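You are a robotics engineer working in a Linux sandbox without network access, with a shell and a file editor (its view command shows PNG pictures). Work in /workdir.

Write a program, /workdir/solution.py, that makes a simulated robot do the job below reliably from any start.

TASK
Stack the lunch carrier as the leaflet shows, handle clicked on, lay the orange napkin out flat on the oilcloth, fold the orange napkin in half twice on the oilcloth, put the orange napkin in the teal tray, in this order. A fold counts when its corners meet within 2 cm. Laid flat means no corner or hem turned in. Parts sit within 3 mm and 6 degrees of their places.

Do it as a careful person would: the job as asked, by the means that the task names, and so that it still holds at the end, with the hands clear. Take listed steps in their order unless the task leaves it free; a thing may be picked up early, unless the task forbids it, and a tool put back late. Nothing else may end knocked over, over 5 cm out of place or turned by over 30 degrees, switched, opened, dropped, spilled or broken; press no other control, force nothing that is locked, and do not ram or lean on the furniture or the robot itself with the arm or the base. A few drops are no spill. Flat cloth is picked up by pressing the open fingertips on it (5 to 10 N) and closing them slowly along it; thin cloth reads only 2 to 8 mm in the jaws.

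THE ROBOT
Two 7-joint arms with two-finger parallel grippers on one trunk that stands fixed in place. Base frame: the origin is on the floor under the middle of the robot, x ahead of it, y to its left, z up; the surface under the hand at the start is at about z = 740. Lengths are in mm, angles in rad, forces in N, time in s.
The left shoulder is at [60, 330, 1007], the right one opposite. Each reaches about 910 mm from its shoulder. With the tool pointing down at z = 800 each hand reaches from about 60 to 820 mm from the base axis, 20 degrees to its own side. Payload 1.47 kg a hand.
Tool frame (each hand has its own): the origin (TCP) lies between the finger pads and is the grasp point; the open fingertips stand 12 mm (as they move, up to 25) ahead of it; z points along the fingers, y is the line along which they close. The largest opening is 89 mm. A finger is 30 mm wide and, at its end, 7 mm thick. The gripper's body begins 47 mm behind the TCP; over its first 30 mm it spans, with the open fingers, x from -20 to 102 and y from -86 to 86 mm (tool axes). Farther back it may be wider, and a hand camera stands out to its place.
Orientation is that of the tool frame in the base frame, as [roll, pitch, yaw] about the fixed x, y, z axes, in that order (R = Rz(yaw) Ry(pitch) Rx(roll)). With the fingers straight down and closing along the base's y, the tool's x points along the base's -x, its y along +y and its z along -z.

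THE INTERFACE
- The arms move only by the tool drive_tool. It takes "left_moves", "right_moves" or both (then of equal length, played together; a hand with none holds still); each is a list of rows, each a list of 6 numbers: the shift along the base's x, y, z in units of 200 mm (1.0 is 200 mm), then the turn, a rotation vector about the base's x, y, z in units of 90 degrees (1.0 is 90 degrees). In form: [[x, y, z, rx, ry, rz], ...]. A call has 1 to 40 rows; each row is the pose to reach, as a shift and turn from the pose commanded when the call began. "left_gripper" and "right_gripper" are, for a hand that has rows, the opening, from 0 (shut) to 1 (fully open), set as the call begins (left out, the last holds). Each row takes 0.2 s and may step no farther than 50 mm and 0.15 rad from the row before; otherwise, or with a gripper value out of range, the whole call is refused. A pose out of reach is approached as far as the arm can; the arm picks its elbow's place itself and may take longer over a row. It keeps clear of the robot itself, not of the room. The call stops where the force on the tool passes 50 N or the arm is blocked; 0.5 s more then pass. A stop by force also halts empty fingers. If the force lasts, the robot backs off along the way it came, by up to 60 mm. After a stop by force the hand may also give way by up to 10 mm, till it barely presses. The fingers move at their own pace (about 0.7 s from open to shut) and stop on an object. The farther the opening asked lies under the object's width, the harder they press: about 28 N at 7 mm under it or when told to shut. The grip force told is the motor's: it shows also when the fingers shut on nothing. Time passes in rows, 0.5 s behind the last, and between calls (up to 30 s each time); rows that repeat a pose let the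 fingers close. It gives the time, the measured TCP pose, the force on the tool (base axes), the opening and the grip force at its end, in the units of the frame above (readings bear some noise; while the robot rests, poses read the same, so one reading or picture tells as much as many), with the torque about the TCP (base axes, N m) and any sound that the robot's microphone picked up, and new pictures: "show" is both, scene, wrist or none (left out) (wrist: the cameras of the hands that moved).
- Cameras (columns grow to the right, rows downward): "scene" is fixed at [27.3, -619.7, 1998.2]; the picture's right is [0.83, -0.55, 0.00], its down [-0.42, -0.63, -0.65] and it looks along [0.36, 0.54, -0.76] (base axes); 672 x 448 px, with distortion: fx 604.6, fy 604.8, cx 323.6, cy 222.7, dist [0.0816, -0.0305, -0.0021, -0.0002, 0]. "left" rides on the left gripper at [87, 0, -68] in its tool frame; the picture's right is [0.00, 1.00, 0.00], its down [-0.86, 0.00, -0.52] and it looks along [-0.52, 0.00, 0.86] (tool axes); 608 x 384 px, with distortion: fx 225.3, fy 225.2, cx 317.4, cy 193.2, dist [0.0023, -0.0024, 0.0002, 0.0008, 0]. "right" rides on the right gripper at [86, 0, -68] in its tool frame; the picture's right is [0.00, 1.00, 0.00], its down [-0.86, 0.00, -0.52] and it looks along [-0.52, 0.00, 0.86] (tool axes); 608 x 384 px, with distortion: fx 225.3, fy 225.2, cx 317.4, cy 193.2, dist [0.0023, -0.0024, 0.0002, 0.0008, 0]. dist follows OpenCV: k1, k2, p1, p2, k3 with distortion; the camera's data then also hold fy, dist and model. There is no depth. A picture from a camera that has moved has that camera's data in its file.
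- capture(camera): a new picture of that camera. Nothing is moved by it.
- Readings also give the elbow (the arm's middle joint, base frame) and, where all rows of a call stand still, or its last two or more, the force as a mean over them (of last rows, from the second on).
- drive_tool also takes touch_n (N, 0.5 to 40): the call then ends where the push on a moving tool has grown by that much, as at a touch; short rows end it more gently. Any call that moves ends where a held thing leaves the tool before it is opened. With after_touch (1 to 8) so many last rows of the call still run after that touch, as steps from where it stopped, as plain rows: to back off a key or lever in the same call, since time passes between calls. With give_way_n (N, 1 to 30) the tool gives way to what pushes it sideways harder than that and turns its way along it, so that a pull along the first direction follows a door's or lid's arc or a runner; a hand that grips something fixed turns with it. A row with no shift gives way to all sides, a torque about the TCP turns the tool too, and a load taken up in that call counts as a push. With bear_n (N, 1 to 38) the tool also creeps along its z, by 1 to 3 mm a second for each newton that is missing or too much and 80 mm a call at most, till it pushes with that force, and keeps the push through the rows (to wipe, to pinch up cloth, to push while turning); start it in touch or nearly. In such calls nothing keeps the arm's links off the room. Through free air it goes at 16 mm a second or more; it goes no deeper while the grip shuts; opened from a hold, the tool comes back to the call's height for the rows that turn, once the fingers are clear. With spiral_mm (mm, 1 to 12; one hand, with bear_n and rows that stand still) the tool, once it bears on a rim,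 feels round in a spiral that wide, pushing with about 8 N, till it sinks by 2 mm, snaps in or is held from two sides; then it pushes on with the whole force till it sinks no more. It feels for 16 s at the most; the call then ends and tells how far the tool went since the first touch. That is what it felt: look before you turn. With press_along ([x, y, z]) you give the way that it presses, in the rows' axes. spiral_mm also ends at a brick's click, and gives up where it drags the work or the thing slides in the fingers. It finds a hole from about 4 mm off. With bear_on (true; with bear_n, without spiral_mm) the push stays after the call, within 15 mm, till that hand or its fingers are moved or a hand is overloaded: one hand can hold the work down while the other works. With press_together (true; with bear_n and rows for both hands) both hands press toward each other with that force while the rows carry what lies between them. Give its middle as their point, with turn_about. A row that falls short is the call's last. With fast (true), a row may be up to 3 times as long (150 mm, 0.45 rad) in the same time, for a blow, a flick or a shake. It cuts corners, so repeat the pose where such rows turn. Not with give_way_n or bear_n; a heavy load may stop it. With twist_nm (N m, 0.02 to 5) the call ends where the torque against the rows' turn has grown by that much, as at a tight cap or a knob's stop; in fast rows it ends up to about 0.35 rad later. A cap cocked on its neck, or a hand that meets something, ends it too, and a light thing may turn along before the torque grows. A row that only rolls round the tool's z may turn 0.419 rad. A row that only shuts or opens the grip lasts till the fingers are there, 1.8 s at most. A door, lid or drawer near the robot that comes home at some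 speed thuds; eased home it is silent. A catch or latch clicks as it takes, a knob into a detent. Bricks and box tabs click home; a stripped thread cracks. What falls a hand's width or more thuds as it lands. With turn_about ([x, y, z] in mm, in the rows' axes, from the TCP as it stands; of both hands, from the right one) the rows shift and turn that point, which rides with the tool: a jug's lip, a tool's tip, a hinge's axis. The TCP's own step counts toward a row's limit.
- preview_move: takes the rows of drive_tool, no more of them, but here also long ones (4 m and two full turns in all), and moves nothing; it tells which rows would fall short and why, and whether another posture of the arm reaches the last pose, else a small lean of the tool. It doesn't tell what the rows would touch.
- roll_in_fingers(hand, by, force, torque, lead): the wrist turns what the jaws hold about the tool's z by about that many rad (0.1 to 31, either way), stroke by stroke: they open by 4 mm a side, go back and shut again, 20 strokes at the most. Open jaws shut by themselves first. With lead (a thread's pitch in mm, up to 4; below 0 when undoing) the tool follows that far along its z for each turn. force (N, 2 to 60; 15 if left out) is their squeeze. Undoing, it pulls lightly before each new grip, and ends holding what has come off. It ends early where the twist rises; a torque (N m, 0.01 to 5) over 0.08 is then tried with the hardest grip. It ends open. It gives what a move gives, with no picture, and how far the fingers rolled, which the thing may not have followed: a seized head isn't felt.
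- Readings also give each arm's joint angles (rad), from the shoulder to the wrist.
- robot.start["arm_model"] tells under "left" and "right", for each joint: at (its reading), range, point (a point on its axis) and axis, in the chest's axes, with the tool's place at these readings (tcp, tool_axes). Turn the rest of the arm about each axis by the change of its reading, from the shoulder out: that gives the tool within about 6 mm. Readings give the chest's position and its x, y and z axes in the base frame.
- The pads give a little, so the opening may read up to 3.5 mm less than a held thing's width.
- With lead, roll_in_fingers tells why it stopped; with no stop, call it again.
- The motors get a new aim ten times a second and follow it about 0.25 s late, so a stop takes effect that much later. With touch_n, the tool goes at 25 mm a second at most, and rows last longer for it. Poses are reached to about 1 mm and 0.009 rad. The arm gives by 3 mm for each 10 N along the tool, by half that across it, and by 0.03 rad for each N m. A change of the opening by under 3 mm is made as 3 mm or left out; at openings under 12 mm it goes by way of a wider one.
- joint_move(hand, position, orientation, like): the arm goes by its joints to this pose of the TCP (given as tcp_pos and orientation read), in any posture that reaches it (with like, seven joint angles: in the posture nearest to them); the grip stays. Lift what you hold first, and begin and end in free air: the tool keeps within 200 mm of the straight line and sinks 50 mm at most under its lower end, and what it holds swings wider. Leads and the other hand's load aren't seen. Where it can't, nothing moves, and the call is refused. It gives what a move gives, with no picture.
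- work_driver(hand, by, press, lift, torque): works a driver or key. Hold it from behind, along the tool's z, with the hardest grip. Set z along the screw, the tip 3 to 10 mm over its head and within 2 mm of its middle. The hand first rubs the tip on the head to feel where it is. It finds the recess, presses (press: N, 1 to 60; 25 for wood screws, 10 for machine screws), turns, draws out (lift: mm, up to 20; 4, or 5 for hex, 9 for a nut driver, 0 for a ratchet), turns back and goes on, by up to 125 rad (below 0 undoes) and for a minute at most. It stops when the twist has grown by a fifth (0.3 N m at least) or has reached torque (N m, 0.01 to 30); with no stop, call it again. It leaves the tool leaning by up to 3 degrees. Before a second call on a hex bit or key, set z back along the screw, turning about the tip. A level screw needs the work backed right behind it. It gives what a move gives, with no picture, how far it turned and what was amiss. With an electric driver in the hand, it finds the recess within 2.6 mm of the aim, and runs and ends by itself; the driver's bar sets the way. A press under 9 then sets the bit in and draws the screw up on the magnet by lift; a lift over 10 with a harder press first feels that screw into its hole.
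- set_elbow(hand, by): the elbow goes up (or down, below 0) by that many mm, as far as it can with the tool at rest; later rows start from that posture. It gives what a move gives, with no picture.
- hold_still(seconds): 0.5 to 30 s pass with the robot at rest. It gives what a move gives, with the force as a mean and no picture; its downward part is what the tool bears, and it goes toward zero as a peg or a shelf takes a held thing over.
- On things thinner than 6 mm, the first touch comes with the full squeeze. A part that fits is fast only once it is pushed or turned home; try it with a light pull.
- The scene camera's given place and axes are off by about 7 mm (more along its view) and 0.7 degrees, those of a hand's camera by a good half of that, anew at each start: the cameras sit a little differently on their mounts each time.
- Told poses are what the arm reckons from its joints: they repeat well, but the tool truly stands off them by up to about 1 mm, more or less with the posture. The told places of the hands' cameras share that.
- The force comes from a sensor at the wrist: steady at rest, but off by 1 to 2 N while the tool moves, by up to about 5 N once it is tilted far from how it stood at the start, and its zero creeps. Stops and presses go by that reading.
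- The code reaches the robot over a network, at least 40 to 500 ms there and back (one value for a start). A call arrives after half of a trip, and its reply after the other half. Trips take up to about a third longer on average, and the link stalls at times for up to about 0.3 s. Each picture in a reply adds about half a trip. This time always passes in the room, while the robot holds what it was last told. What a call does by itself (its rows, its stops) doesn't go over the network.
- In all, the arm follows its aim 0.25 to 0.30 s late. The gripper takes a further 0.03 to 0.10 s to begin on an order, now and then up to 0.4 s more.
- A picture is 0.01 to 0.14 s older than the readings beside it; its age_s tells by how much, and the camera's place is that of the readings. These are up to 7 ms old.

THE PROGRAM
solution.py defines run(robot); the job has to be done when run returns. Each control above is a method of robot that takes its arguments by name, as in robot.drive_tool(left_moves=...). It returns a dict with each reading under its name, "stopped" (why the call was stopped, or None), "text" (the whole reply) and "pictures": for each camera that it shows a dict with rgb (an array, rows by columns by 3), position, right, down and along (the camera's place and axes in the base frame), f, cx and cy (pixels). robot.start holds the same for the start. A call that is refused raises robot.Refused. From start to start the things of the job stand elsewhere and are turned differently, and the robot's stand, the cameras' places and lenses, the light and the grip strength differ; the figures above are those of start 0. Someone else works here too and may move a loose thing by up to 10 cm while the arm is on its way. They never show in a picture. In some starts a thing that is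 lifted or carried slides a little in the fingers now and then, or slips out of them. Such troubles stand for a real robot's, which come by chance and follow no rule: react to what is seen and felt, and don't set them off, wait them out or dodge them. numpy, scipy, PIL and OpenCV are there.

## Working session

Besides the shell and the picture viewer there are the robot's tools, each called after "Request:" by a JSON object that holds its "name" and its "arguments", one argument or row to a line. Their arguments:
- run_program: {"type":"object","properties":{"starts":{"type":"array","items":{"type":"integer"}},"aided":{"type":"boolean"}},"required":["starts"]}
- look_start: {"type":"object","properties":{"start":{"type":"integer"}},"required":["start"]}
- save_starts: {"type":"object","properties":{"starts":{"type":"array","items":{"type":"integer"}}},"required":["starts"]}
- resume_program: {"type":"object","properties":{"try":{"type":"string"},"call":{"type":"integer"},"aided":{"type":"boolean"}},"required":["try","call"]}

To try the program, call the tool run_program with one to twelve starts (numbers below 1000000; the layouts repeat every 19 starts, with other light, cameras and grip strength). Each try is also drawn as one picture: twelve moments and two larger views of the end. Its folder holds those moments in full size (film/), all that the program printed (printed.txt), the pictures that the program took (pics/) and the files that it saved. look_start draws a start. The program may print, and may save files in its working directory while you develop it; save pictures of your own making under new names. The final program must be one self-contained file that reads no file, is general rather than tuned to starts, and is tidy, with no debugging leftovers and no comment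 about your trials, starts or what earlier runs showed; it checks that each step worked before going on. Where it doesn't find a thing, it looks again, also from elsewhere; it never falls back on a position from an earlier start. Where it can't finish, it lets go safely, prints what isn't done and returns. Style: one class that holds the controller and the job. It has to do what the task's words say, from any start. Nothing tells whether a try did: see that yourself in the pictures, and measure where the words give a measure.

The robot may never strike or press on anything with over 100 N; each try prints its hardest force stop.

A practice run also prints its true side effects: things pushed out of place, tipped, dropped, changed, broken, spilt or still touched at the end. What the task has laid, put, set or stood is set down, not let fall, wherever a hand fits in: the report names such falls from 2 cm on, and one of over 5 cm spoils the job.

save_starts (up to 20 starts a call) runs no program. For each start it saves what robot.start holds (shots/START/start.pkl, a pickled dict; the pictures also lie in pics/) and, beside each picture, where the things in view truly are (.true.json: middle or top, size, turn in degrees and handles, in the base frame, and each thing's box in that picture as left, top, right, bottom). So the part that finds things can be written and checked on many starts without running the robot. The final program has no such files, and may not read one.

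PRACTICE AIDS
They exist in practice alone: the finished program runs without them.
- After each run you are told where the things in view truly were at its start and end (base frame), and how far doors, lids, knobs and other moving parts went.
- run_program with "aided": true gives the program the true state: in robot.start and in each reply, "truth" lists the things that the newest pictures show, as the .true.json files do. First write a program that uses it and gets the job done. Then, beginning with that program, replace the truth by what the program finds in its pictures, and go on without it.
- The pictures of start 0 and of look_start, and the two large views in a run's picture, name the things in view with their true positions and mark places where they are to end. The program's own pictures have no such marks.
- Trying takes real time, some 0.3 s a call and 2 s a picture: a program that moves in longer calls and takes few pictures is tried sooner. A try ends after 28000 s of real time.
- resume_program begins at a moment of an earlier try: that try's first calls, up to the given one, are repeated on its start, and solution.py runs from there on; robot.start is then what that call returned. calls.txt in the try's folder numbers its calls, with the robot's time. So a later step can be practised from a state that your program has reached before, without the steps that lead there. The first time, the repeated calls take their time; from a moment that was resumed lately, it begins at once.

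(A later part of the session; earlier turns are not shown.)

```bash
cd /workdir && wc -l src/*.py && cat src/00_head.py src/10_motion.py
```

```text
   268 src/00_head.py
   183 src/10_motion.py
   213 src/20_camera.py
    66 src/30_edges.py
   195 src/40_parts.py
   324 src/50_carrier.py
   190 src/60_cloth.py
   336 src/70_handling.py
   334 src/80_napkin.py
    42 src/90_run.py
  2151 total
"""Stack the lunch carrier, then spread the napkin, fold it twice and lay it in the tray.

Lengths are in mm and angles in degrees unless a name says otherwise. A pose is a pair
(position, rotation matrix) in the base frame.
"""
from functools import lru_cache
from itertools import combinations, islice, product
from types import SimpleNamespace

import cv2
import numpy as np
from scipy import ndimage
from scipy.optimize import least_squares
from scipy.spatial.transform import Rotation

LEFT, RIGHT = "left", "right"
OTHER = {LEFT: RIGHT, RIGHT: LEFT}
X, Y, UP = np.eye(3)
TABLE = 740.0

# The robot.
SHOULDER = {LEFT: np.array([60.0, 330.0, 1007.0]), RIGHT: np.array([60.0, -330.0, 1007.0])}
ARM_LENGTH, FOREARM, WRIST_OFFSET, WRIST_BULGE, TOOL_LENGTH = 648.0, 351.0, 76.0, 62.0, 247.0
FULL_GAP, FINGER_HALF_WIDTH = 89.0, 14.0
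DOWN = np.diag([-1.0, 1.0, -1.0])
CAMERA_PLACE = np.array([86.5, 0.0, -68.0])
CAMERA_ALONG = np.array([-0.518, 0.0, 0.855])
SAFE_HEIGHT = 1005.0
EASY_JOINTS = (0.0, -0.5, 0.0, 2.2, 0.0, 1.3, 0.0)

# The things of the job.
OILCLOTH_HALF = np.array([200.0, 190.0])
DOT_PITCH = np.array([40.0, 38.0])
POT_RADIUS, POT_HEIGHT, RIM_RADIUS = 55.5, 54.0, 53.3
ROD_OFFSET, ROD_HEIGHT = 68.0, 191.0
SOCKET_OFFSET, SOCKET_HEIGHT = 80.0, 45.0
TIER, HANDLE_FOOT, SPOON_FOOT = 48.0, 177.0, 4.0
# The napkin's plaid: squares to a side, their size and pitch, and how far the outer ones lie from a hem.
NAPKIN = 310.0
SQUARES, SQUARE, PLAID_PITCH, HEM_MARGINS = 8, 27.0, 38.8, np.array([13.8, 24.0])
CARRIER, RED, YELLOW, LID, HANDLE, SPOON = "carrier", "red pot", "yellow pot", "lid", "handle", "spoon"

# How the inside of an edge differs from its outside.
ANY, DARK, REDDISH, GREEN = range(4)


def vec(*values):
    return np.array(values, float)


def norm(v):
    return np.linalg.norm(v, axis=-1)


def unit(v):
    v = np.asarray(v, float)
    return v / np.maximum(norm(v), 1e-9)[..., None]


def at_height(point, z):
    return vec(point[0], point[1], z)


def heading(v):
    return np.degrees(np.arctan2(v[1], v[0]))


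def toward(angle):
    return vec(np.cos(np.radians(angle)), np.sin(np.radians(angle)), 0.0)


def wrap(value, period=360.0):
    return (value + period / 2) % period - period / 2


def turn(axis, angle):
    return Rotation.from_rotvec(unit(axis) * np.radians(angle)).as_matrix()


def facing(yaw, pitch=0.0):
    """Tool pointing down, its camera looking toward yaw; pitch tips the fingers to the camera's side."""
    return turn(UP, yaw) @ turn(Y, pitch) @ DOWN


def axes(z, x):
    """Rotation with the given z axis and an x axis as near to x as it can be."""
    y = unit(np.cross(z, x))
    return np.column_stack([np.cross(y, unit(z)), y, unit(z)])


def apply(pose, points):
    return np.asarray(points, float) @ pose[1].T + pose[0]


def chain(a, b):
    return apply(a, b[0]), a[1] @ b[1]


def inverse(pose):
    return -pose[1].T @ pose[0], pose[1].T


def shifted(pose, by):
    return pose[0] + by, pose[1]


def nudged(pose, change):
    """The pose after a shift (first three values) and a turn in rad (last three) along its own axes."""
    return chain(pose, (change[:3], Rotation.from_rotvec(change[3:]).as_matrix()))


def angle_between(a, b):
    return np.degrees(Rotation.from_matrix(a @ b.T).magnitude())


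def poses_between(a, b):
    """Closely spaced poses on the straight way from one pose to another."""
    change = Rotation.from_matrix(b[1] @ a[1].T).as_rotvec()
    return [(a[0] + share * (b[0] - a[0]), Rotation.from_rotvec(share * change).as_matrix() @ a[1])
            for share in np.linspace(0, 1, 2 + int(norm(b[0] - a[0]) / 20 + norm(change) / 0.15))]


def box_corners(xs, ys, zs):
    return np.array([(x, y, z) for x in xs for y in ys for z in zs], float)


def grid(xs, ys, z):
    return np.stack(np.broadcast_arrays(np.asarray(xs, float)[:, None], np.asarray(ys, float)[None, :], z), -1)


def edge_rows(points, tangents, tube=0.0, section=(0, 0), contrast=ANY, end=(0, 0, 0)):
    """Samples of an edge; seen from above, its outside lies to the right of the tangent.

    The edge may be the outline of a bar with a rounding radius (tube) and a half width and height (section).
    The edge across a bar's end gives the way that the end faces.
    """
    tangents = tangents + 0 * points
    up = np.where(abs(tangents[:, 2:]) > 0.9, Y, UP)
    return np.column_stack([points, tangents, section[0] * np.cross(tangents, up), section[1] * up,
                            np.tile([*end, tube, contrast], (len(points), 1))])


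def ring(radius, count):
    return radius * np.array([toward(angle) for angle in np.arange(count) * 360 / count])


def circle_edge(centre, radius, count, sense=1, **profile):
    return edge_rows(centre + ring(radius, count), np.cross(UP, ring(sense, count)), **profile)


def line_edge(start, stop, count, **profile):
    return edge_rows(np.linspace(start, stop, 2 * count + 1)[1::2], unit(np.subtract(stop, start)), **profile)


def both_sides(start, stop, count, **profile):
    return np.vstack([line_edge(start, stop, count, **profile), line_edge(stop, start, count, **profile)])


def shape(*edges, body_height=-np.inf):
    """The edges of a part in its own frame; a pot-wide body of this height may hide some."""
    return SimpleNamespace(edges=np.vstack(edges), body_height=body_height)


def rim_edges(foot):
    return np.vstack([circle_edge((foot + 52.8) * UP, RIM_RADIUS, 48, sense, section=(1.45, 1.1), contrast=DARK)
                      for sense in (1, -1)])


def ear_edges(z):
    """The two flat ears that take the rods, along x."""
    corners = vec((59, -11, 0), (79, -11, 0), (79, 11, 0), (59, 11, 0))
    return np.vstack([line_edge(side * a + z * UP, side * b + z * UP, 8)
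                      for side in (1, -1) for a, b in zip(corners, corners[1:])])


def rod_edges(z):
    """The topmost ears, at a height, and the rods above them."""
    rods = [both_sides((x, 0, z + 12), (x, 0, ROD_HEIGHT - 12), int((ROD_HEIGHT - z) / 10), tube=3)
            for x in (ROD_OFFSET, -ROD_OFFSET)]
    return np.vstack(rods + [ear_edges(z)])


def knob_edges(foot):
    return circle_edge((foot + 26) * UP, 8.8, 12, tube=2, contrast=DARK)


def disc_edges(foot):
    return circle_edge((foot + 7.6) * UP, 55.2, 48, tube=1)


def bar_edges(foot):
    """The handle's bar, along x; the caps under it end at its foot."""
    middle, profile = (foot + 22) * UP, dict(tube=4.5, contrast=REDDISH)
    ends = [line_edge(middle + 72.5 * x - 4 * along, middle + 72.5 * x + 4 * along, 8, section=(0, 3.3), end=x, **profile)
            for x in (X, -X) for along in (Y, UP)]
    return np.vstack(ends + [both_sides(middle - 72 * X, middle + 72 * X, 24, section=(4.2, 3.3), **profile)])


def grip_edges():
    """The spoon's green grip, which rises along z from its end."""
    ends = [line_edge(4 * UP - 2 * along, 4 * UP + 2 * along, 5, tube=4, contrast=GREEN, end=-UP) for along in (X, Y)]
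    return np.vstack(ends + [both_sides(6 * UP, 82 * UP, 20, tube=6, contrast=GREEN)])


def bowl_edges():
    """The rim of the spoon's bowl, which is wide along x and hollow toward -y."""
    flat = vec((16, 0, 0), (0, 0, 24), (0, 0, 0))
    return edge_rows(ring(1, 24) @ flat + (0, -1, 128), unit(np.cross(UP, ring(1, 24)) @ flat))


RIM = shape(rim_edges(0))
EARS = shape(ear_edges(45.6), body_height=POT_HEIGHT)
POT = shape(RIM.edges, EARS.edges, *[circle_edge(vec(x, 0, 45.6), 4, 8) for x in (ROD_OFFSET, -ROD_OFFSET)],
            body_height=POT_HEIGHT)
DISC, KNOB = shape(disc_edges(0)), shape(knob_edges(0))
SOCKET = shape(circle_edge(vec(0, SOCKET_OFFSET, SOCKET_HEIGHT), 7.5, 16, contrast=DARK))
BAR, GRIP = shape(bar_edges(0)), shape(grip_edges())
SHAPES = {RED: POT, YELLOW: POT, LID: shape(DISC.edges, KNOB.edges), HANDLE: BAR,
          SPOON: shape(GRIP.edges, bowl_edges())}

# Convex pieces that cover what a held part hides from the camera.
POT_BULK = [np.vstack([ring(POT_RADIUS, 24) + z * UP for z in (0, POT_HEIGHT)]),
            box_corners((-79, 79), (-11, 11), (43, 46))]
BULK = {RED: POT_BULK, YELLOW: POT_BULK, LID: [SHAPES[LID].edges[:, :3]],
        HANDLE: [box_corners((-77, 77), (-9, 9), (0, 30))],
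        SPOON: [box_corners((-6, 6), (-6, 6), (0, 104)), box_corners((-16, 16), (-6, 8), (104, 152))]}

# How far a part may be off along and about its own axes when its pose is fitted.
ON_TABLE = (20, 20, 0.3, 0.02, 0.02, 10)
IN_PINCH = (3, 3, 3, 4, 4, 3)

POT_GAP, PINCH_GAP, SLACK_GAP, SLIDE_GAP, CLAMP_GAP = 24.0, 40.0, 32.0, 76.0, 64.0
# How far the folded napkin is slid over the table's edge, and where: in the free room before the robot's trunk.
OVERHANG, CLAMP_Y = 30.0, 145.0
TRAY_HALF, TRAY_HEIGHT, TRAY_FLOOR = 110.0, 30.0, 4.0
HEADROOM, HOVERS = 35.0, (240, 180, 120, 70, 22)
MOST_LAYS = 70
# Shares of the way along and of the way down, as hanging cloth is laid.
LAY_PATH = ((0, 0), (0.2, 0.05), (0.45, 0.28), (0.72, 0.62), (0.92, 0.9), (1.0, 1.0))
SPOON_WATCH = vec(450, -10, 1010), facing(270, 90)
CALIBRATION_VIEWS = {
    LEFT: [(60, -70, 200, 20), (-90, -30, 280, 10), (0, 110, 110, 20), (0, 0, 250, 10), (-40, 40, 160, 20)],
    RIGHT: [(20, -130, 170, 20), (-150, 20, 110, 15), (-130, -130, 260, 20), (-60, -90, 150, 0), (-60, -90, 230, 20)]}
SEARCH_VIEWS = [(570, -100, 180), (440, -20, 110), (650, -150, 200), (430, -150, 180), (560, 80, 150), (450, 150, 220)]


class LunchJob:
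    """The two-arm controller and the job it does."""

    def __init__(self, robot):
        self.robot = robot
        self.state = dict(robot.start)
        self.mount = {LEFT: np.zeros(6), RIGHT: np.zeros(6)}
        self.oilcloth = None
        self.edge = None
        self.sound = ""
        self.aim = {}
        self.parts = {}
        self.stack = [CARRIER]
        self.held = {LEFT: None, RIGHT: None}
        self.clicked = False
        self.napkin = None
        self.tray = None
        self.misses = []
        self.last_held = None
        self.chance = np.random.default_rng(0)
        self.slides, self.stalls, self.touches, self.widest = 0, 0, 0, 0.0

    # ---------------------------------------------------------------- moving the arms

    def pose(self, hand):
        return (vec(*self.state[hand + "_tcp_pos"]),
                Rotation.from_euler("xyz", self.state[hand + "_orientation"]).as_matrix())

    def gap(self, hand):
        return self.state[hand + "_finger_gap"]

    def force(self, hand):
        return vec(*self.state[hand + "_ft_force"])

    @staticmethod
    def tip_length(gap):
        """How far the fingertips stand ahead of the TCP at this opening."""
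        return np.sqrt(55.0 ** 2 - (gap / 2 - 9) ** 2) - 30

    @staticmethod
    def lean_and_twist(rotation):
        """Split a tool rotation into a lean from straight down (rotation vector) and a twist, in rad."""
        axis = np.cross(-UP, rotation[:, 2])
        lean = unit(axis) * np.arctan2(norm(axis), -rotation[2, 2])
        rest = Rotation.from_rotvec(-lean).as_matrix() @ rotation @ DOWN
        return lean, np.arctan2(rest[1, 0], rest[0, 0])

    @staticmethod
    def wrist(hand, pose):
        """Where the forearm ends when the tool has this pose."""
        along = pose[1][:, 2]
        flange = pose[0] - TOOL_LENGTH * along
        back = SHOULDER[hand] - flange
        return flange + WRIST_OFFSET * unit(back - (back @ along) * along)

    def spare_reach(self, hand, pose):
        return ARM_LENGTH - norm(self.wrist(hand, pose) - SHOULDER[hand])

    def spare_twist(self, hand, pose):
        """Roughly how many degrees the last joint stays from its stops at this pose."""
        twist = np.degrees(self.lean_and_twist(pose[1])[1])
        return abs(wrap(twist - heading(pose[0] - SHOULDER[hand])))

    def tracks(self, goals, step, other_way=False):
        """Cut the hands' lists of poses into rows, turning each wrist the way that its last joint should allow."""
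        legs = {}
        for hand, poses in goals.items():
            position, rotation = self.pose(hand)
            lean, twist = self.lean_and_twist(rotation)
            last_joint = self.state[hand + "_joint angles"][6] * (1 if hand == RIGHT else -1)
            middle = twist + last_joint - np.radians(heading(position - SHOULDER[hand]))
            legs[hand] = [np.r_[position, lean, twist]]
            for position, rotation in poses:
                lean, new = self.lean_and_twist(rotation)
                near = twist + wrap(new - twist, 2 * np.pi)
                centre = middle + np.radians(heading(position - SHOULDER[hand]))
                if abs(near - twist) > 0.3:
                    near = centre + wrap(new - centre, 2 * np.pi)
                    near -= other_way * 2 * np.pi * np.sign(near - twist)
                twist = near
                legs[hand].append(np.r_[position, lean, twist])
        rows = {hand: [] for hand in goals}
        for k in range(len(next(iter(goals.values())))):
            changes = {hand: leg[k + 1] - leg[k] for hand, leg in legs.items()}
            count = 1 + int(max(max(norm(d[:3]) / step, (norm(d[3:6]) + abs(d[6])) / max(0.13, step / 350))
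                                for d in changes.values()))
            for hand, change in changes.items():
                for q in legs[hand][k] + np.arange(1, count + 1)[:, None] / count * change:
                    rotation = Rotation.from_rotvec(q[3:6]) * Rotation.from_rotvec(q[6] * UP)
                    rows[hand].append((q[:3], rotation.as_matrix() @ DOWN))
        return rows

    def commanded(self, hand):
        """The pose that the next rows will count from."""
        return self.aim[hand] if hand in self.aim and self.error(hand, self.aim[hand]) < 3 else self.pose(hand)

    def drive(self, **arguments):
        reply = self.robot.drive_tool(**arguments)
        self.state.update(reply)
        self.sound = str(reply.get("heard", ""))
        if reply["stopped"] or "bear_n" in arguments:
            self.aim.clear()
        return reply["stopped"]

    @staticmethod
    def as_rows(origin, track):
        return np.array([np.r_[(p - origin[0]) / 200, Rotation.from_matrix(r @ origin[1].T).as_rotvec() / (np.pi / 2)]
                         for p, r in track])

    def can_follow(self, goals, other_way=False):
        """Ask the robot whether the hands could follow these lists of poses together."""
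        rows = {hand + "_moves": self.as_rows(self.commanded(hand), track[::-(len(track) // 40 + 1)][::-1]).tolist()
                for hand, track in self.tracks(goals, 45, other_way).items()}
        try:
            self.preview = self.robot.preview_move(**rows)["text"]
            return "every row is in reach" in self.preview
        except self.robot.Refused as e:
            self.preview = str(e)
            return False

    def move_both(self, goals, gaps=None, step=45.0, rest=0, other_way=False, **options):
        """Lead the hands through their poses together; returns why the motion stopped early, or None."""
        tracks = {hand: rows + rows[-1:] * rest for hand, rows in self.tracks(goals, step, other_way).items()}
        origin = {hand: self.commanded(hand) for hand in goals}
        arguments = {hand + "_gripper": float(np.clip(gap / FULL_GAP, 0, 1)) for hand, gap in (gaps or {}).items()}
        while any(tracks.values()):
            rows = {hand: self.as_rows(origin[hand], track[:40]) for hand, track in tracks.items()}
            count = min(int(np.cumprod(norm(r[:, 3:]) < 1.6).sum()) for r in rows.values())
            stopped = self.drive(**{hand + "_moves": r[:count].tolist() for hand, r in rows.items()},
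                                 **arguments, **options)
            if stopped:
                return stopped
            origin = {hand: track[count - 1] for hand, track in tracks.items()}
            self.aim.update(origin)
            tracks = {hand: track[count:] for hand, track in tracks.items()}
        return None

    def move(self, hand, *poses, gap=None, **options):
        return self.move_both({hand: poses}, None if gap is None else {hand: gap}, **options)

    def shift(self, hand, by, **options):
        return self.move(hand, shifted(self.pose(hand), by), **options)

    def set_gap(self, hand, gap, rows=1, **options):
        return self.drive(**{hand + "_moves": [[0.0] * 6] * rows, hand + "_gripper": gap / FULL_GAP}, **options)

    def error(self, hand, pose):
        """Distance from a pose, with each degree counted as 2 mm."""
        here = self.pose(hand)
        return max(norm(here[0] - pose[0]), 2 * angle_between(here[1], pose[1]))

    def settle(self, hand, pose, tolerance=1.0):
        """Close in on a pose in free air."""
        for _ in range(3):
            if self.error(hand, pose) < tolerance:
                break
            self.move(hand, pose, step=20, rest=1)

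    def within_reach(self, hand, pose):
        """The pose, drawn toward the shoulder as far as the arm needs."""
        inward = unit(at_height(SHOULDER[hand] - pose[0], 0))
        for _ in range(60):
            if self.spare_reach(hand, pose) > 6:
                break
            pose = shifted(pose, 4 * inward)
        return pose

    def column(self, hand, pose, height):
        """Poses that rise from a pose to a height, as steeply as the arm's reach allows."""
        levels = np.linspace(pose[0][2], height, int(max(height - pose[0][2], 0) / 43) + 2)[1:]
        return [self.within_reach(hand, (at_height(pose[0], z), pose[1])) for z in levels if z > pose[0][2] + 1]

    def go(self, hand, *poses, **options):
        """Move through free air; anything that stops the arm is an error."""
        stopped = self.move(hand, *poses, **options)
        if stopped:
            raise RuntimeError(f"the {hand} arm was stopped: {stopped}")

    def travel(self, hand, pose, height=SAFE_HEIGHT, **options):
        """Go to a pose by way of a height that clears everything on the table."""
        poses = self.column(hand, self.pose(hand), height) + self.column(hand, pose, height)[::-1] + [pose]
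        turning = angle_between(pose[1], self.pose(hand)[1]) > 20
        other_way = turning and not self.can_follow({hand: poses}) and self.can_follow({hand: poses}, True)
        self.go(hand, *poses, rest=2, other_way=other_way, **options)
        if self.error(hand, pose) > 8:
            self.rearrange(hand, pose)

    def rearrange(self, hand, pose):
        """Let the arm take its easiest posture for a pose in free air."""
        if min(pose[0][2], self.pose(hand)[0][2]) < TABLE + 110:
            raise RuntimeError(f"the {hand} arm is too low to take another posture")
        orientation = Rotation.from_matrix(pose[1]).as_euler("xyz").tolist()
        self.state.update(self.robot.joint_move(hand=hand, position=pose[0].tolist(), orientation=orientation,
                                                like=list(EASY_JOINTS)))

    def unwind(self, hand):
        """Bring an elbow that has wandered aside back up, away from the table and the other arm."""
        if abs(self.state[hand + "_joint angles"][2]) > 0.45:
            self.attempt(lambda: self.rearrange(hand, self.pose(hand)))

    def park(self, hand):
        side = np.sign(SHOULDER[hand][1])
        self.travel(hand, (vec(420, 480 * side, SAFE_HEIGHT + 20), facing(180)))
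        self.unwind(hand)
```

```bash
cd /workdir && cat src/40_parts.py src/90_run.py
```

```text
    # ---------------------------------------------------------------- finding the parts

    def tiers(self):
        return min(len(self.stack), 3)

    def carrier_edges(self):
        """The edges that show the carrier's turn, those of its round top, and the height of its body."""
        level = TIER * (self.tiers() - 1)
        marks = bar_edges(HANDLE_FOOT) if HANDLE in self.stack else rod_edges(level + 45.6 if level else 20)
        if LID not in self.stack:
            top = [rim_edges(level)]
        else:
            top = [disc_edges(level + TIER)] + [knob_edges(level + TIER)] * (HANDLE not in self.stack)
        return marks, np.vstack(top), level + POT_HEIGHT - 2

    def shape_of(self, name):
        if name != CARRIER:
            return SHAPES[name]
        marks, top, height = self.carrier_edges()
        return shape(marks, top, SOCKET.edges, body_height=height)

    def past_load(self, view):
        """The view without the part of it that the hand's load hides."""
        held = self.held[view.hand]
        if not held:
            return view
        free = np.ones_like(view.free)
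        for corners in BULK[held.name]:
            pixels = self.project(view, apply(chain(view.tool, held.pose), corners))
            cv2.fillConvexPoly(free, cv2.convexHull(pixels.astype(np.int32)), 0)
        return SimpleNamespace(**{**vars(view), "free": view.free * cv2.erode(free, np.ones((9, 9)))})

    @staticmethod
    def ring_mean(feature, inner, outer):
        """Mean of a top view's feature over a ring round each spot."""
        radius = norm(grid(np.arange(-70, 71, 2), np.arange(-70, 71, 2), 0))
        ring = (radius >= inner) & (radius <= outer)
        return cv2.filter2D(feature.astype(np.float32), -1, ring / ring.sum(), borderType=cv2.BORDER_CONSTANT)

    @staticmethod
    def peaks(spots, score, least):
        cells = (score > least) & (score == ndimage.maximum_filter(score, 25))
        return spots[cells][np.argsort(-score[cells])][:6]

    def spot_rim(self, view, name, foot):
        """An open pot standing at a height, found by its dark rim and told from the others by what is in it."""
        spots, colours, seen = self.top_view(view, foot + 52)
        light = np.log(colours[..., 0] + 8)
        groove = np.clip((ndimage.grey_closing(light, 7) - light) / 0.3, 0, 1) * seen
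        score = (self.ring_mean(groove, 52, 55) - self.ring_mean(groove, 60, 64) / 2) / np.maximum(
            self.ring_mean(seen, 52, 55), 0.6)
        for centre in self.peaks(spots, score, 0.35):
            food = seen & (norm(spots - centre) < 25)
            if food.sum() < 40:
                continue
            red, blue, _ = self.tints(np.median(colours[food], 0))
            if name == (YELLOW if red < 0.16 else RED if red + blue > 0.2 else CARRIER):
                pose = self.fit_shape([view], (at_height(centre, foot), np.eye(3)), RIM)
                if self.support([view], pose, RIM) > 0.6:
                    return pose
        return None

    def spot_lid(self, view, foot=TABLE):
        spots, colours, seen = self.top_view(view, foot + 8)
        red, blue, light = self.tints(colours)
        pale = (abs(red) < 0.14) & (blue > -0.32) & (light > 4.3) & seen
        share = [self.ring_mean(pale, *ring) / np.maximum(self.ring_mean(seen, *ring), 0.5)
                 for ring in ((34, 52), (60, 68))]
        for centre in self.peaks(spots, share[0] - share[1] / 2, 0.6):
            outline = DISC if HANDLE in self.stack else SHAPES[LID]
            pose = self.fit_shape([view], (at_height(centre, foot), np.eye(3)), outline, spans=(8, 5, 3, 2))
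            knob, visible = self.colours(view, apply(pose, 28 * UP))
            dark = visible and knob[1] < 0.65 * np.median(colours[seen & (norm(spots - centre) < 45), 1])
            knobbed = HANDLE in self.stack or dark and self.support([view], pose, KNOB, 2.5) > 0.6
            if knobbed and self.support([view], pose, outline) > 0.6:
                return pose
        return None

    def spot_pot(self, view, name):
        pose = self.spot_rim(view, name, TABLE)
        return pose and self.best_turn([view], pose, EARS, np.arange(0, 180, 1.5))

    def spot_carrier(self, view):
        level = TIER * (self.tiers() - 1)
        if LID in self.stack:
            top = self.spot_lid(view, TABLE + level + TIER)
        else:
            top = self.spot_rim(view, self.stack[-1], TABLE + level)
        if not top:
            return None
        known = self.parts.get(CARRIER, top)[1]
        whole = self.shape_of(CARRIER)
        pose = self.best_turn([view], (at_height(top[0], TABLE), known), whole, np.arange(-90, 90, 1.5))
        pose = self.fit_shape([view], pose, whole, spans=(3, 2))
        if self.edge_hits(view, pose, shape(self.carrier_edges()[0], body_height=whole.body_height), 1).weight.sum() < 30:
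            return None
        sides = [pose, (pose[0], pose[1] @ turn(UP, 180))]
        marks = [self.socket_mark(view, side, whole.body_height) for side in sides]
        if CARRIER in self.parts or max(marks) > 0.25:
            return sides[int(marks[1] > marks[0] + 0.25)]
        return None

    def strips(self, view, z, matches, length):
        """Middle and heading of each narrow patch of about this length whose tints match."""
        spots, colours, seen = self.top_view(view, z)
        red, blue, _ = self.tints(colours)
        wood = seen & (red > 0.08) & (red < 0.36) & (blue > -0.62) & (blue < -0.28)
        if not wood.any():
            return
        for blob in self.blobs(matches(red - np.median(red[wood]), blue - np.median(blue[wood])) & seen, length):
            points = spots[blob] - spots[blob].mean(0)
            along, across = np.linalg.svd(points, full_matrices=False)[2][:2]
            ends = np.percentile(points @ along, (0, 100))
            if 0.9 < np.ptp(ends) / length < 1.25 and np.ptp(points @ across) < 40:
                yield spots[blob].mean(0) + along * ends.mean(), heading(along)

    def spot_handle(self, view):
        """The handle, standing on its caps or lying on either side."""
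        def reddish(red, blue):
            return (red > 0.06) & (red < 0.42) & (red + blue > 0.12)

        for middle, yaw in self.strips(view, TABLE + 18, reddish, 154):
            options = []
            for roll, height in ((0, 22), (90, 9), (-90, 9)):
                rotation = turn(UP, yaw) @ turn(X, roll)
                pose = at_height(middle, TABLE + height) - 22 * rotation[:, 2], rotation
                pose = self.fit_shape([view], pose, BAR, self.lying(pose), (8, 5, 3, 2))
                caps = self.colours(view, apply(pose, box_corners((-71, -65, 65, 71), [0], (4, 7, 10))) + 5 * UP)
                red, blue, _ = self.tints(caps[0])
                shine = np.mean((red < 0.15) & (blue > -0.3) & caps[1]) if roll else 0.45
                if self.support([view], pose, BAR, 1.5) > 0.55:
                    options.append((shine, roll, pose))
            if options:
                return max(options)[2]
        return None

    def spot_spoon(self, view):
        for middle, yaw in self.strips(view, TABLE + 6, lambda red, blue: (red < -0.4) & (blue < 0.1), 86):
            for along in (toward(yaw), -toward(yaw)):
                pose = at_height(middle - 43 * along, TABLE + 6), axes(along, np.cross(UP, along))
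                bowl, seen = self.colours(view, apply(pose, box_corners((-9, 9), [0], (116, 128, 140))))
                red, blue, _ = self.tints(bowl)
                if np.mean((abs(red) < 0.15) & (blue > -0.3) & seen) > 0.6:
                    return self.fit_shape([view], pose, SHAPES[SPOON], self.lying(pose))
        return None

    @staticmethod
    def lying(pose):
        """How far a part that rests on the table in this pose may be off, along and about its own axes."""
        upright = abs(pose[1][2]) > 0.7
        return np.r_[np.where(upright, 0.3, 20), np.where(upright, 10, 0.02)]

    def socket_mark(self, view, pose, body_height):
        """How clearly the socket's dark mouth shows where a pose of the carrier has it."""
        hits = self.edge_hits(view, pose, shape(SOCKET.edges, body_height=body_height), 1.5)
        return np.quantile(hits.weight, 0.3)

    def spot(self, name, view):
        """Look for a part anywhere in a picture and note its pose; returns whether it was found."""
        finders = {CARRIER: self.spot_carrier, LID: self.spot_lid, HANDLE: self.spot_handle, SPOON: self.spot_spoon}
        pose = finders[name](view) if name in finders else self.spot_pot(view, name)
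        if pose:
            self.parts[name] = self.fit_shape([view], pose, self.shape_of(name), self.lying(pose), (3, 2, 1.5))
        return bool(pose)

    def track(self, name, view, least=0.58):
        """Refine a part's pose from a picture; returns whether it is still about where it was."""
        view, outline = self.past_load(view), self.shape_of(name)
        pose = self.fit_shape([view], self.parts[name], outline, np.minimum(self.lying(self.parts[name]), 2))
        there = self.support([view], pose, outline) > least
        if there:
            self.parts[name] = pose
        return there

    def notice(self, name, view):
        """Note a part's new place if a picture happens to show that it has been moved."""
        known = self.parts[name]
        if self.spot(name, view) and norm(self.parts[name][0] - known[0]) < 5:
            self.parts[name] = known

    def glance(self, name, hand, places):
        """Look for a part at each (x, y, yaw of the camera) till it is found; returns whether it was."""
        self.clear_for(hand)
        return any(self.spot(name, self.look_at(hand, vec(x, y, TABLE), 1040, facing(yaw, 20), gap=0))
                   for x, y, yaw in places)

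    def around(self, name):
        """Places to look at so that a part shows beside the fingers, from several sides."""
        return [(*(self.parts[name][0] + 60 * toward(yaw))[:2], yaw) for yaw in (180, 120, 240)]

    def search(self, name, hand=RIGHT):
        """Look for a part where it was last seen, then all over the table."""
        if not self.glance(name, hand, (self.around(name) if name in self.parts else []) + SEARCH_VIEWS):
            raise RuntimeError(f"the {name} wasn't found")


    # ---------------------------------------------------------------- the job

    def attempt(self, step):
        """Run a step and return its result; after trouble, say so and return None."""
        try:
            return step()
        except (RuntimeError, self.robot.Refused) as trouble:
            print("Trouble:", trouble)
            return None

    def achieve(self, lack, step, done, tries=5):
        """Repeat a step till a check shows that it worked; lack says what isn't done otherwise."""
        for _ in range(tries):
            self.attempt(step)
            self.free_hands()
            if self.attempt(done):
                return
        raise RuntimeError(lack)

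    def free_hands(self):
        for hand in 2 * list(OTHER):
            if self.held[hand]:
                self.attempt(lambda: self.put_back(hand))

    def run(self):
        todo = ["stacking the carrier", "laying out, folding and putting away the napkin"]
        try:
            self.achieve("the oilcloth wasn't found", self.calibrate, lambda: self.oilcloth, 3)
            for part in (self.stack_carrier, self.do_napkin):
                part()
                todo.pop(0)
            print("Done: the carrier is stacked, and the napkin lies folded in the tray.")
        except (RuntimeError, self.robot.Refused) as lack:
            print(f"Not done: {' and '.join(todo)}, as {lack}.")
        self.free_hands()
        for hand in OTHER:
            self.attempt(lambda: self.park(hand))


def run(robot):
    LunchJob(robot).run()
```

```bash
cd /workdir && cat src/50_carrier.py
```

```text
    # ---------------------------------------------------------------- picking and placing

    def posts(self, without=None):
        """What stands on the table, as rows of x, y, radius and top of upright cylinders."""
        rows = []
        for name, pose in self.parts.items():
            if name == CARRIER:
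                top = POT_HEIGHT + TIER * (self.tiers() - 1)
                own = [(0, 0, POT_RADIUS, top + 8 * (LID in self.stack)), (0, SOCKET_OFFSET, 10, SOCKET_HEIGHT)]
                own += [(x, 0, *size) for x in (ROD_OFFSET, -ROD_OFFSET) for size in ((3, ROD_HEIGHT), (15, top - 8))]
                own += [(x, 0, 12, HANDLE_FOOT + 30) for x in range(-68, 69, 17)] * (HANDLE in self.stack)
                own += [(0, SOCKET_OFFSET, 24, 160)] * (SPOON in self.stack)
            elif name in (RED, YELLOW):
                own = [(x, 0, 14, 46) for x in (ROD_OFFSET, -ROD_OFFSET)]
                own += [(0, 0, POT_RADIUS, POT_HEIGHT)] * (name != without)
            else:
                continue
            rows += [(*apply(pose, (x, y, 0))[:2], radius, TABLE + top) for x, y, radius, top in own]
        return np.array(rows)

    @staticmethod
    def room(points, posts):
        """Least distance between points and the posts."""
        points = points[:, None]
        return np.maximum(norm(points[..., :2] - posts[:, :2]) - posts[:, 2], points[..., 2] - posts[:, 3]).min()

    def clearance(self, pose, gap, posts):
        """Least distance between the gripper at a pose and the posts."""
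        return self.room(apply(pose, self.hand_model(gap)[1]), posts)

    def ease(self, hand, pose):
        """How comfortably an arm takes a pose; below zero it can't."""
        return min(self.spare_reach(hand, pose) / 2, (self.spare_twist(hand, pose) - 10) / 2)

    def clear_for(self, hand):
        """Park the other hand if it is over the work."""
        other = OTHER[hand]
        if self.pose(other)[0][1] * np.sign(SHOULDER[other][1]) < 450:
            self.park(other)

    def take(self, name, choose, gap, widths):
        """Pick a part up with the grasp that choose offers; returns the hand that holds it."""
        self.search(name)
        for _ in range(5):
            hand, planned = choose(None)
            self.clear_for(hand)
            above = self.within_reach(hand, shifted(planned, 110 * UP))
            self.travel(hand, above, gap=gap)
            view = self.look(hand)
            if not (self.track(name, view, 0.75) or self.spot(name, view)):
                self.search(name, hand)
                continue
            for neighbour in set(self.parts) & {CARRIER, RED, YELLOW} - {name}:
                self.notice(neighbour, view)
            grasp = choose((hand, planned))[1]
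            if norm(grasp[0] - planned[0]) < 12 and angle_between(grasp[1], planned[1]) < 10:
                break
        else:
            raise RuntimeError(f"the {name} doesn't stay put")
        self.go(hand, self.within_reach(hand, shifted(grasp, 70 * UP)), shifted(grasp, 30 * UP), step=25, rest=1)
        if self.move(hand, grasp, touch_n=6, rest=1) and self.error(hand, grasp) > 4:
            raise RuntimeError(f"the fingers met something over the {name}")
        self.set_gap(hand, 0, 2)
        if not widths[0] < self.gap(hand) < widths[1]:
            self.set_gap(hand, gap, 2)
            raise RuntimeError(f"the fingers didn't close on the {name}")
        found = self.parts.pop(name)
        self.held[hand] = SimpleNamespace(name=name, pose=chain(inverse(self.pose(hand)), found), origin=found, gap=gap)
        self.go(hand, shifted(self.pose(hand), 15 * UP), step=8)
        return hand

    def best_grasp(self, name, candidates, gap, planned):
        """Of (grasp, pose at the carrier, merit), the one with most room and reach; a planned one is kept to."""
        posts, options = self.posts(name), []
        for grasp, over, merit in candidates:
            room = self.clearance(grasp, gap, posts) - 2
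            for hand in planned[:1] if planned else OTHER:
                ease = max(self.ease(hand, pose) for pose in over)
                margin = min(room, self.ease(hand, grasp), ease, 10)
                bonus = merit + (hand == RIGHT) + min(ease, 40) / 20
                if planned:
                    bonus -= angle_between(grasp[1], planned[1][1]) / 2
                options.append((margin + bonus, margin, hand, grasp))
        _, margin, hand, grasp = max(options, key=lambda option: option[0])
        if margin < -1 and not planned:
            raise RuntimeError(f"no hand can get at the {name}")
        return hand, grasp

    def gauge(self, hand, views, freedom=IN_PINCH):
        """Measure how the hand's load sits in the fingers."""
        held = self.held[hand]
        outline, best = SHAPES[held.name], (0, None)
        for spans in ((4, 3, 2), (8, 5, 3, 2), (20, 14, 9, 5, 3, 2)):
            pose = self.fit_shape(views, chain(self.pose(hand), held.pose), outline, freedom, spans)
            support = self.support(views, pose, outline, 1.5)
            if support > best[0] + 0.05:
                best = support, pose
        if best[0] < 0.5:
            raise RuntimeError(f"the {held.name} isn't in the fingers as it should be")
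        held.pose = chain(inverse(self.pose(hand)), best[1])

    def tool_for(self, hand, pose):
        """The tool pose that brings the hand's load to a pose."""
        return chain(pose, inverse(self.held[hand].pose))

    def let_go(self, hand):
        """Open the fingers and draw them back off the load."""
        self.set_gap(hand, self.held[hand].gap, 2)
        self.held[hand] = None
        pose = self.pose(hand)
        self.go(hand, *(self.within_reach(hand, shifted(pose, -back * pose[1][:, 2])) for back in (20, 40, 60)))

    def put_back(self, hand):
        """Set the hand's load down where it came from, if it is still in the fingers."""
        held = self.held[hand]
        self.parts[held.name] = held.origin
        if self.gap(hand) > 0.5:
            self.clear_for(hand)
            self.travel(hand, self.tool_for(hand, shifted(held.origin, 60 * UP)))
            self.lower(hand, shifted(held.origin, 40 * UP), held.origin)
            self.let_go(hand)
        self.held[hand] = None

    # ---------------------------------------------------------------- stacking the carrier

    def seat(self, height, angle=0.0):
        """The pose of a part whose foot is at a height over the carrier's, turned by an angle against it."""
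        return chain(self.parts[CARRIER], (height * UP, turn(UP, angle)))

    def line_up(self, hand, freedom):
        """Hold the load over the carrier and measure both; returns the angle at which it is to go on."""
        for _ in range(3):
            overs = {angle: self.tool_for(hand, self.seat(ROD_HEIGHT + 12, angle)) for angle in (0, 180)}
            angle = max(overs, key=lambda a: min(self.ease(hand, shifted(overs[a], -20 * UP)), 25)
                        - angle_between(overs[a][1], self.pose(hand)[1]) / 90)
            self.travel(hand, self.within_reach(hand, overs[angle]))
            view = self.look(hand)
            self.gauge(hand, [view], freedom)
            if self.track(CARRIER, view, 0.5):
                return angle
            self.search(CARRIER, OTHER[hand])
            self.clear_for(hand)
        raise RuntimeError("the carrier doesn't stay put")

    def lower(self, hand, start, end):
        """Lower the load from one pose toward another till it touches; returns how far above that it is then."""
        ready = self.tool_for(hand, start)
        if self.pose(hand)[0][2] > ready[0][2] + 20:
            self.go(hand, shifted(ready, 15 * UP), step=20)
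        self.go(hand, ready, step=8, rest=2)
        self.settle(hand, ready)
        self.move(hand, self.tool_for(hand, shifted(end, -6 * UP)), touch_n=4, step=8)
        return self.height_over(hand, end)

    def height_over(self, hand, pose):
        return chain(self.pose(hand), self.held[hand].pose)[0][2] - pose[0][2]

    def feel_in(self, hand, end, radius):
        """Push the load, which has touched short of its end pose, on lightly; on a rim, let it feel its way."""
        for search in ({}, {"spiral_mm": radius}):
            if self.height_over(hand, end) > 3:
                self.drive(**{hand + "_moves": [[0.0] * 6] * 8}, bear_n=7, press_along=[0, 0, -1], **search)

    def put_on(self, hand, start, foot, freedom=IN_PINCH):
        """Lower the load onto the carrier from one height of its foot to another, and let go there."""
        for _ in range(4):
            angle = self.line_up(hand, freedom)
            end = self.seat(foot, angle)
            if self.lower(hand, self.seat(start, angle), end) < 15:
                self.feel_in(hand, end, 3)
            if abs(self.height_over(hand, end)) <= 3:
                return self.let_go(hand)
        raise RuntimeError(f"the {self.held[hand].name} doesn't go down onto the carrier")

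    def pot_grasp(self, name, planned):
        """A pinch on the pot's wall, best at right angles to its ears."""
        candidates = []
        for angle in np.arange(0, 360, 7.5):
            for side in (90, -90):
                local = 52.5 * toward(angle) + (POT_HEIGHT + 5) * UP, facing(angle + side)
                overs = [chain(self.seat(ROD_HEIGHT - 25, flip), local) for flip in (0, 180)]
                candidates.append((chain(self.parts[name], local), overs, 3 * abs(toward(angle)[1])))
        return self.best_grasp(name, candidates, POT_GAP, planned)

    def put_pot(self, name):
        hand = self.take(name, lambda planned: self.pot_grasp(name, planned), POT_GAP, (0.5, 10))
        self.put_on(hand, ROD_HEIGHT - 38, TIER * self.tiers())

    def lid_grasp(self, planned):
        grasps = [(self.parts[LID][0] + 38.5 * UP, facing(yaw)) for yaw in range(0, 360, 10)]
        overs = [chain(self.seat(ROD_HEIGHT + 48), (0 * UP, facing(yaw))) for yaw in (0, 180)]
        candidates = [(grasp, overs, -angle_between(grasp[1], facing(160)) / 60) for grasp in grasps]
        return self.best_grasp(LID, candidates, 44, planned)

    def put_lid(self):
        hand = self.take(LID, self.lid_grasp, 44, (14, 26))
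        held = self.held[hand]
        held.pose = held.pose[0], held.pose[1] @ turn(UP, heading(held.pose[1][0]))
        self.put_on(hand, 3 * TIER + 16, 3 * TIER, (2, 2, 2, 3, 3, 0.01))

    def handle_grasp(self, planned):
        """A standing handle is taken across its middle; a lying one beside it, to clear the lid's knob later."""
        pose, candidates = self.parts[HANDLE], []
        standing = pose[1][2, 2] > 0.7
        for offset in [0] if standing else (-34, 34):
            for flip in (0, 180):
                place = at_height(apply(pose, (offset, 0, 22)), TABLE + (34 if standing else 27))
                grasp = place, facing(heading(pose[1][:, 0]) + flip)
                overs = [chain(self.seat(ROD_HEIGHT, angle), chain(inverse(pose), grasp)) for angle in (0, 180)]
                candidates.append((grasp, overs, -2 * np.sign(offset * grasp[1][:, 0] @ pose[1][:, 0])))
        return self.best_grasp(HANDLE, candidates, 34, planned)

    def put_handle(self):
        hand = self.take(HANDLE, self.handle_grasp, 30, (10, 22))
        self.put_on(hand, ROD_HEIGHT + 6, HANDLE_FOOT + 2, (3, 1, 2, 0.5, 4, 0.5))

    def click_handle(self):
        """Press on the handle with the shut fingers till its catch is heard."""
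        self.search(CARRIER)
        for offset in (0, 45, -45):
            options = [(hand, chain(self.seat(HANDLE_FOOT + 30 + self.tip_length(0), angle), (offset * X, DOWN)))
                       for hand in OTHER for angle in (0, 180)]
            hand, top = max(options, key=lambda option: min(self.ease(*option), 20) + (option[0] == RIGHT)
                            - angle_between(option[1][1], self.pose(option[0])[1]) / 360)
            self.clear_for(hand)
            self.travel(hand, shifted(top, 15 * UP), gap=0)
            if not self.move(hand, shifted(top, -4 * UP), touch_n=5, step=5):
                raise RuntimeError("the handle isn't where it was seen")
            self.set_gap(hand, 0, 12, bear_n=36, press_along=[0, 0, -1])
            self.clicked = "snap" in self.sound or "click" in self.sound
            self.go(hand, shifted(top, 30 * UP), step=15)
            if self.clicked:
                return
        raise RuntimeError("the handle doesn't click")

    def spoon_grasp(self, planned):
        """A pinch on the grip with the camera toward the bowl, leaning a little toward the carrier's free side."""
        pose = self.parts[SPOON]
        along = pose[1][:, 2]
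        lean = 6 * np.sign(np.cross(UP, self.parts[CARRIER][0] - pose[0]) @ along)
        rotation = turn(along, lean) @ facing(heading(along) + 180)
        return RIGHT, (apply(pose, 40 * UP) - 21.5 * rotation[:, 2], rotation)

    def hand_over_spoon(self):
        """The right hand stands the spoon upright in the air, and the left one takes it by the bowl."""
        self.travel(RIGHT, shifted(SPOON_WATCH, (0, 90, 30)))
        self.gauge(RIGHT, [self.look(RIGHT)], (3, 3, 3, 4, 4, 0.01))
        spoon = chain(self.pose(RIGHT), self.held[RIGHT].pose)
        spoon = spoon[0], axes(spoon[1][:, 2], X)
        local = max(((145 * UP, facing(yaw)) for yaw in (180, 0)), key=lambda local: min(
            self.spare_twist(LEFT, chain(pose, local)) for pose in (spoon, self.spoon_seat(0))))
        grasp = chain(spoon, local)
        self.travel(LEFT, shifted(grasp, 50 * UP), grasp[0][2] + 50, gap=40)
        self.go(LEFT, grasp, touch_n=4, rest=1)
        self.set_gap(LEFT, 0, 2)
        if self.gap(LEFT) < 0.5:
            raise RuntimeError("the left hand missed the spoon")
        rest = apply(self.oilcloth, (-110, -150, 6)), turn(X, -65) @ turn(UP, 90)
        self.held[LEFT] = SimpleNamespace(name=SPOON, pose=inverse(local), origin=rest, gap=18)
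        self.set_gap(RIGHT, 50, 2)
        self.held[RIGHT] = None
        self.go(RIGHT, SPOON_WATCH, rest=2)

    def gauge_spoon(self):
        """Let both cameras measure how the spoon hangs from the left hand."""
        upright = SPOON_WATCH[0] + (0, 112, -10), np.eye(3)
        self.travel(LEFT, self.tool_for(LEFT, upright), 1110)
        if self.error(RIGHT, SPOON_WATCH) > 5:
            self.travel(RIGHT, SPOON_WATCH)
        self.gauge(LEFT, [self.look(LEFT), self.look(RIGHT)], (25, 25, 5, 12, 12, 0.01))
        self.park(RIGHT)

    def spoon_is_in(self):
        """Whether the left camera sees the green grip go into the socket's mouth."""
        points = apply(self.parts[CARRIER], [(0, SOCKET_OFFSET, SOCKET_HEIGHT + z) for z in (4, 10, -30, -37)])
        red, _, _ = self.tints(self.colours(self.look(LEFT), points)[0])
        return list(red < -0.3) == [True, True, False, False]

    def spoon_seat(self, rise):
        return chain(self.parts[CARRIER], (vec(0, SOCKET_OFFSET, SPOON_FOOT + rise), np.eye(3)))

    def put_spoon(self):
        self.take(SPOON, self.spoon_grasp, 20, (6, 14))
        self.hand_over_spoon()
        for _ in range(4):
            self.gauge_spoon()
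            over = self.tool_for(LEFT, self.spoon_seat(SOCKET_HEIGHT + 15))
            along = self.parts[CARRIER][1][:, 0]
            beside = shifted(over, 130 * along * np.sign(along @ (SHOULDER[LEFT] - over[0])))
            self.travel(LEFT, shifted(beside, 160 * UP), over[0][2] + 160)
            if not self.track(CARRIER, self.look(LEFT), 0.45):
                self.search(CARRIER)
                self.park(RIGHT)
                continue
            self.go(LEFT, beside, over, step=30, rest=2)
            self.track(CARRIER, self.look(LEFT), 0.45)
            if self.lower(LEFT, self.spoon_seat(SOCKET_HEIGHT + 3), self.spoon_seat(0)) > 10:
                self.feel_in(LEFT, self.spoon_seat(0), 5)
            if self.height_over(LEFT, self.spoon_seat(0)) < 15 and self.spoon_is_in():
                return self.let_go(LEFT)
            self.go(LEFT, (at_height(self.pose(LEFT)[0], over[0][2]), over[1]), beside, step=30)
        raise RuntimeError("the spoon doesn't go into its socket")

    def sits(self, name):
        """Look whether a part is in its place on the carrier, and note it if so."""
        self.stack.append(name)
        places = self.around(CARRIER) + SEARCH_VIEWS * (name not in self.parts)
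        if self.attempt(lambda: self.glance(CARRIER, RIGHT, places)):
            self.parts.pop(name, None)
        else:
            self.stack.pop()
        return name in self.stack

    def stack_carrier(self):
        for name in (CARRIER, YELLOW):
            self.search(name)
        for name, put in ((RED, lambda: self.put_pot(RED)), (YELLOW, lambda: self.put_pot(YELLOW)),
                          (LID, self.put_lid), (HANDLE, self.put_handle)):
            self.achieve(f"the {name} isn't on the carrier", put, lambda: self.sits(name))
        self.achieve("the handle isn't clicked on", self.click_handle, lambda: self.clicked)
        self.achieve("the spoon isn't in its socket", self.put_spoon,
                     lambda: SPOON not in self.parts and self.spoon_is_in())
        self.stack.append(SPOON)
```

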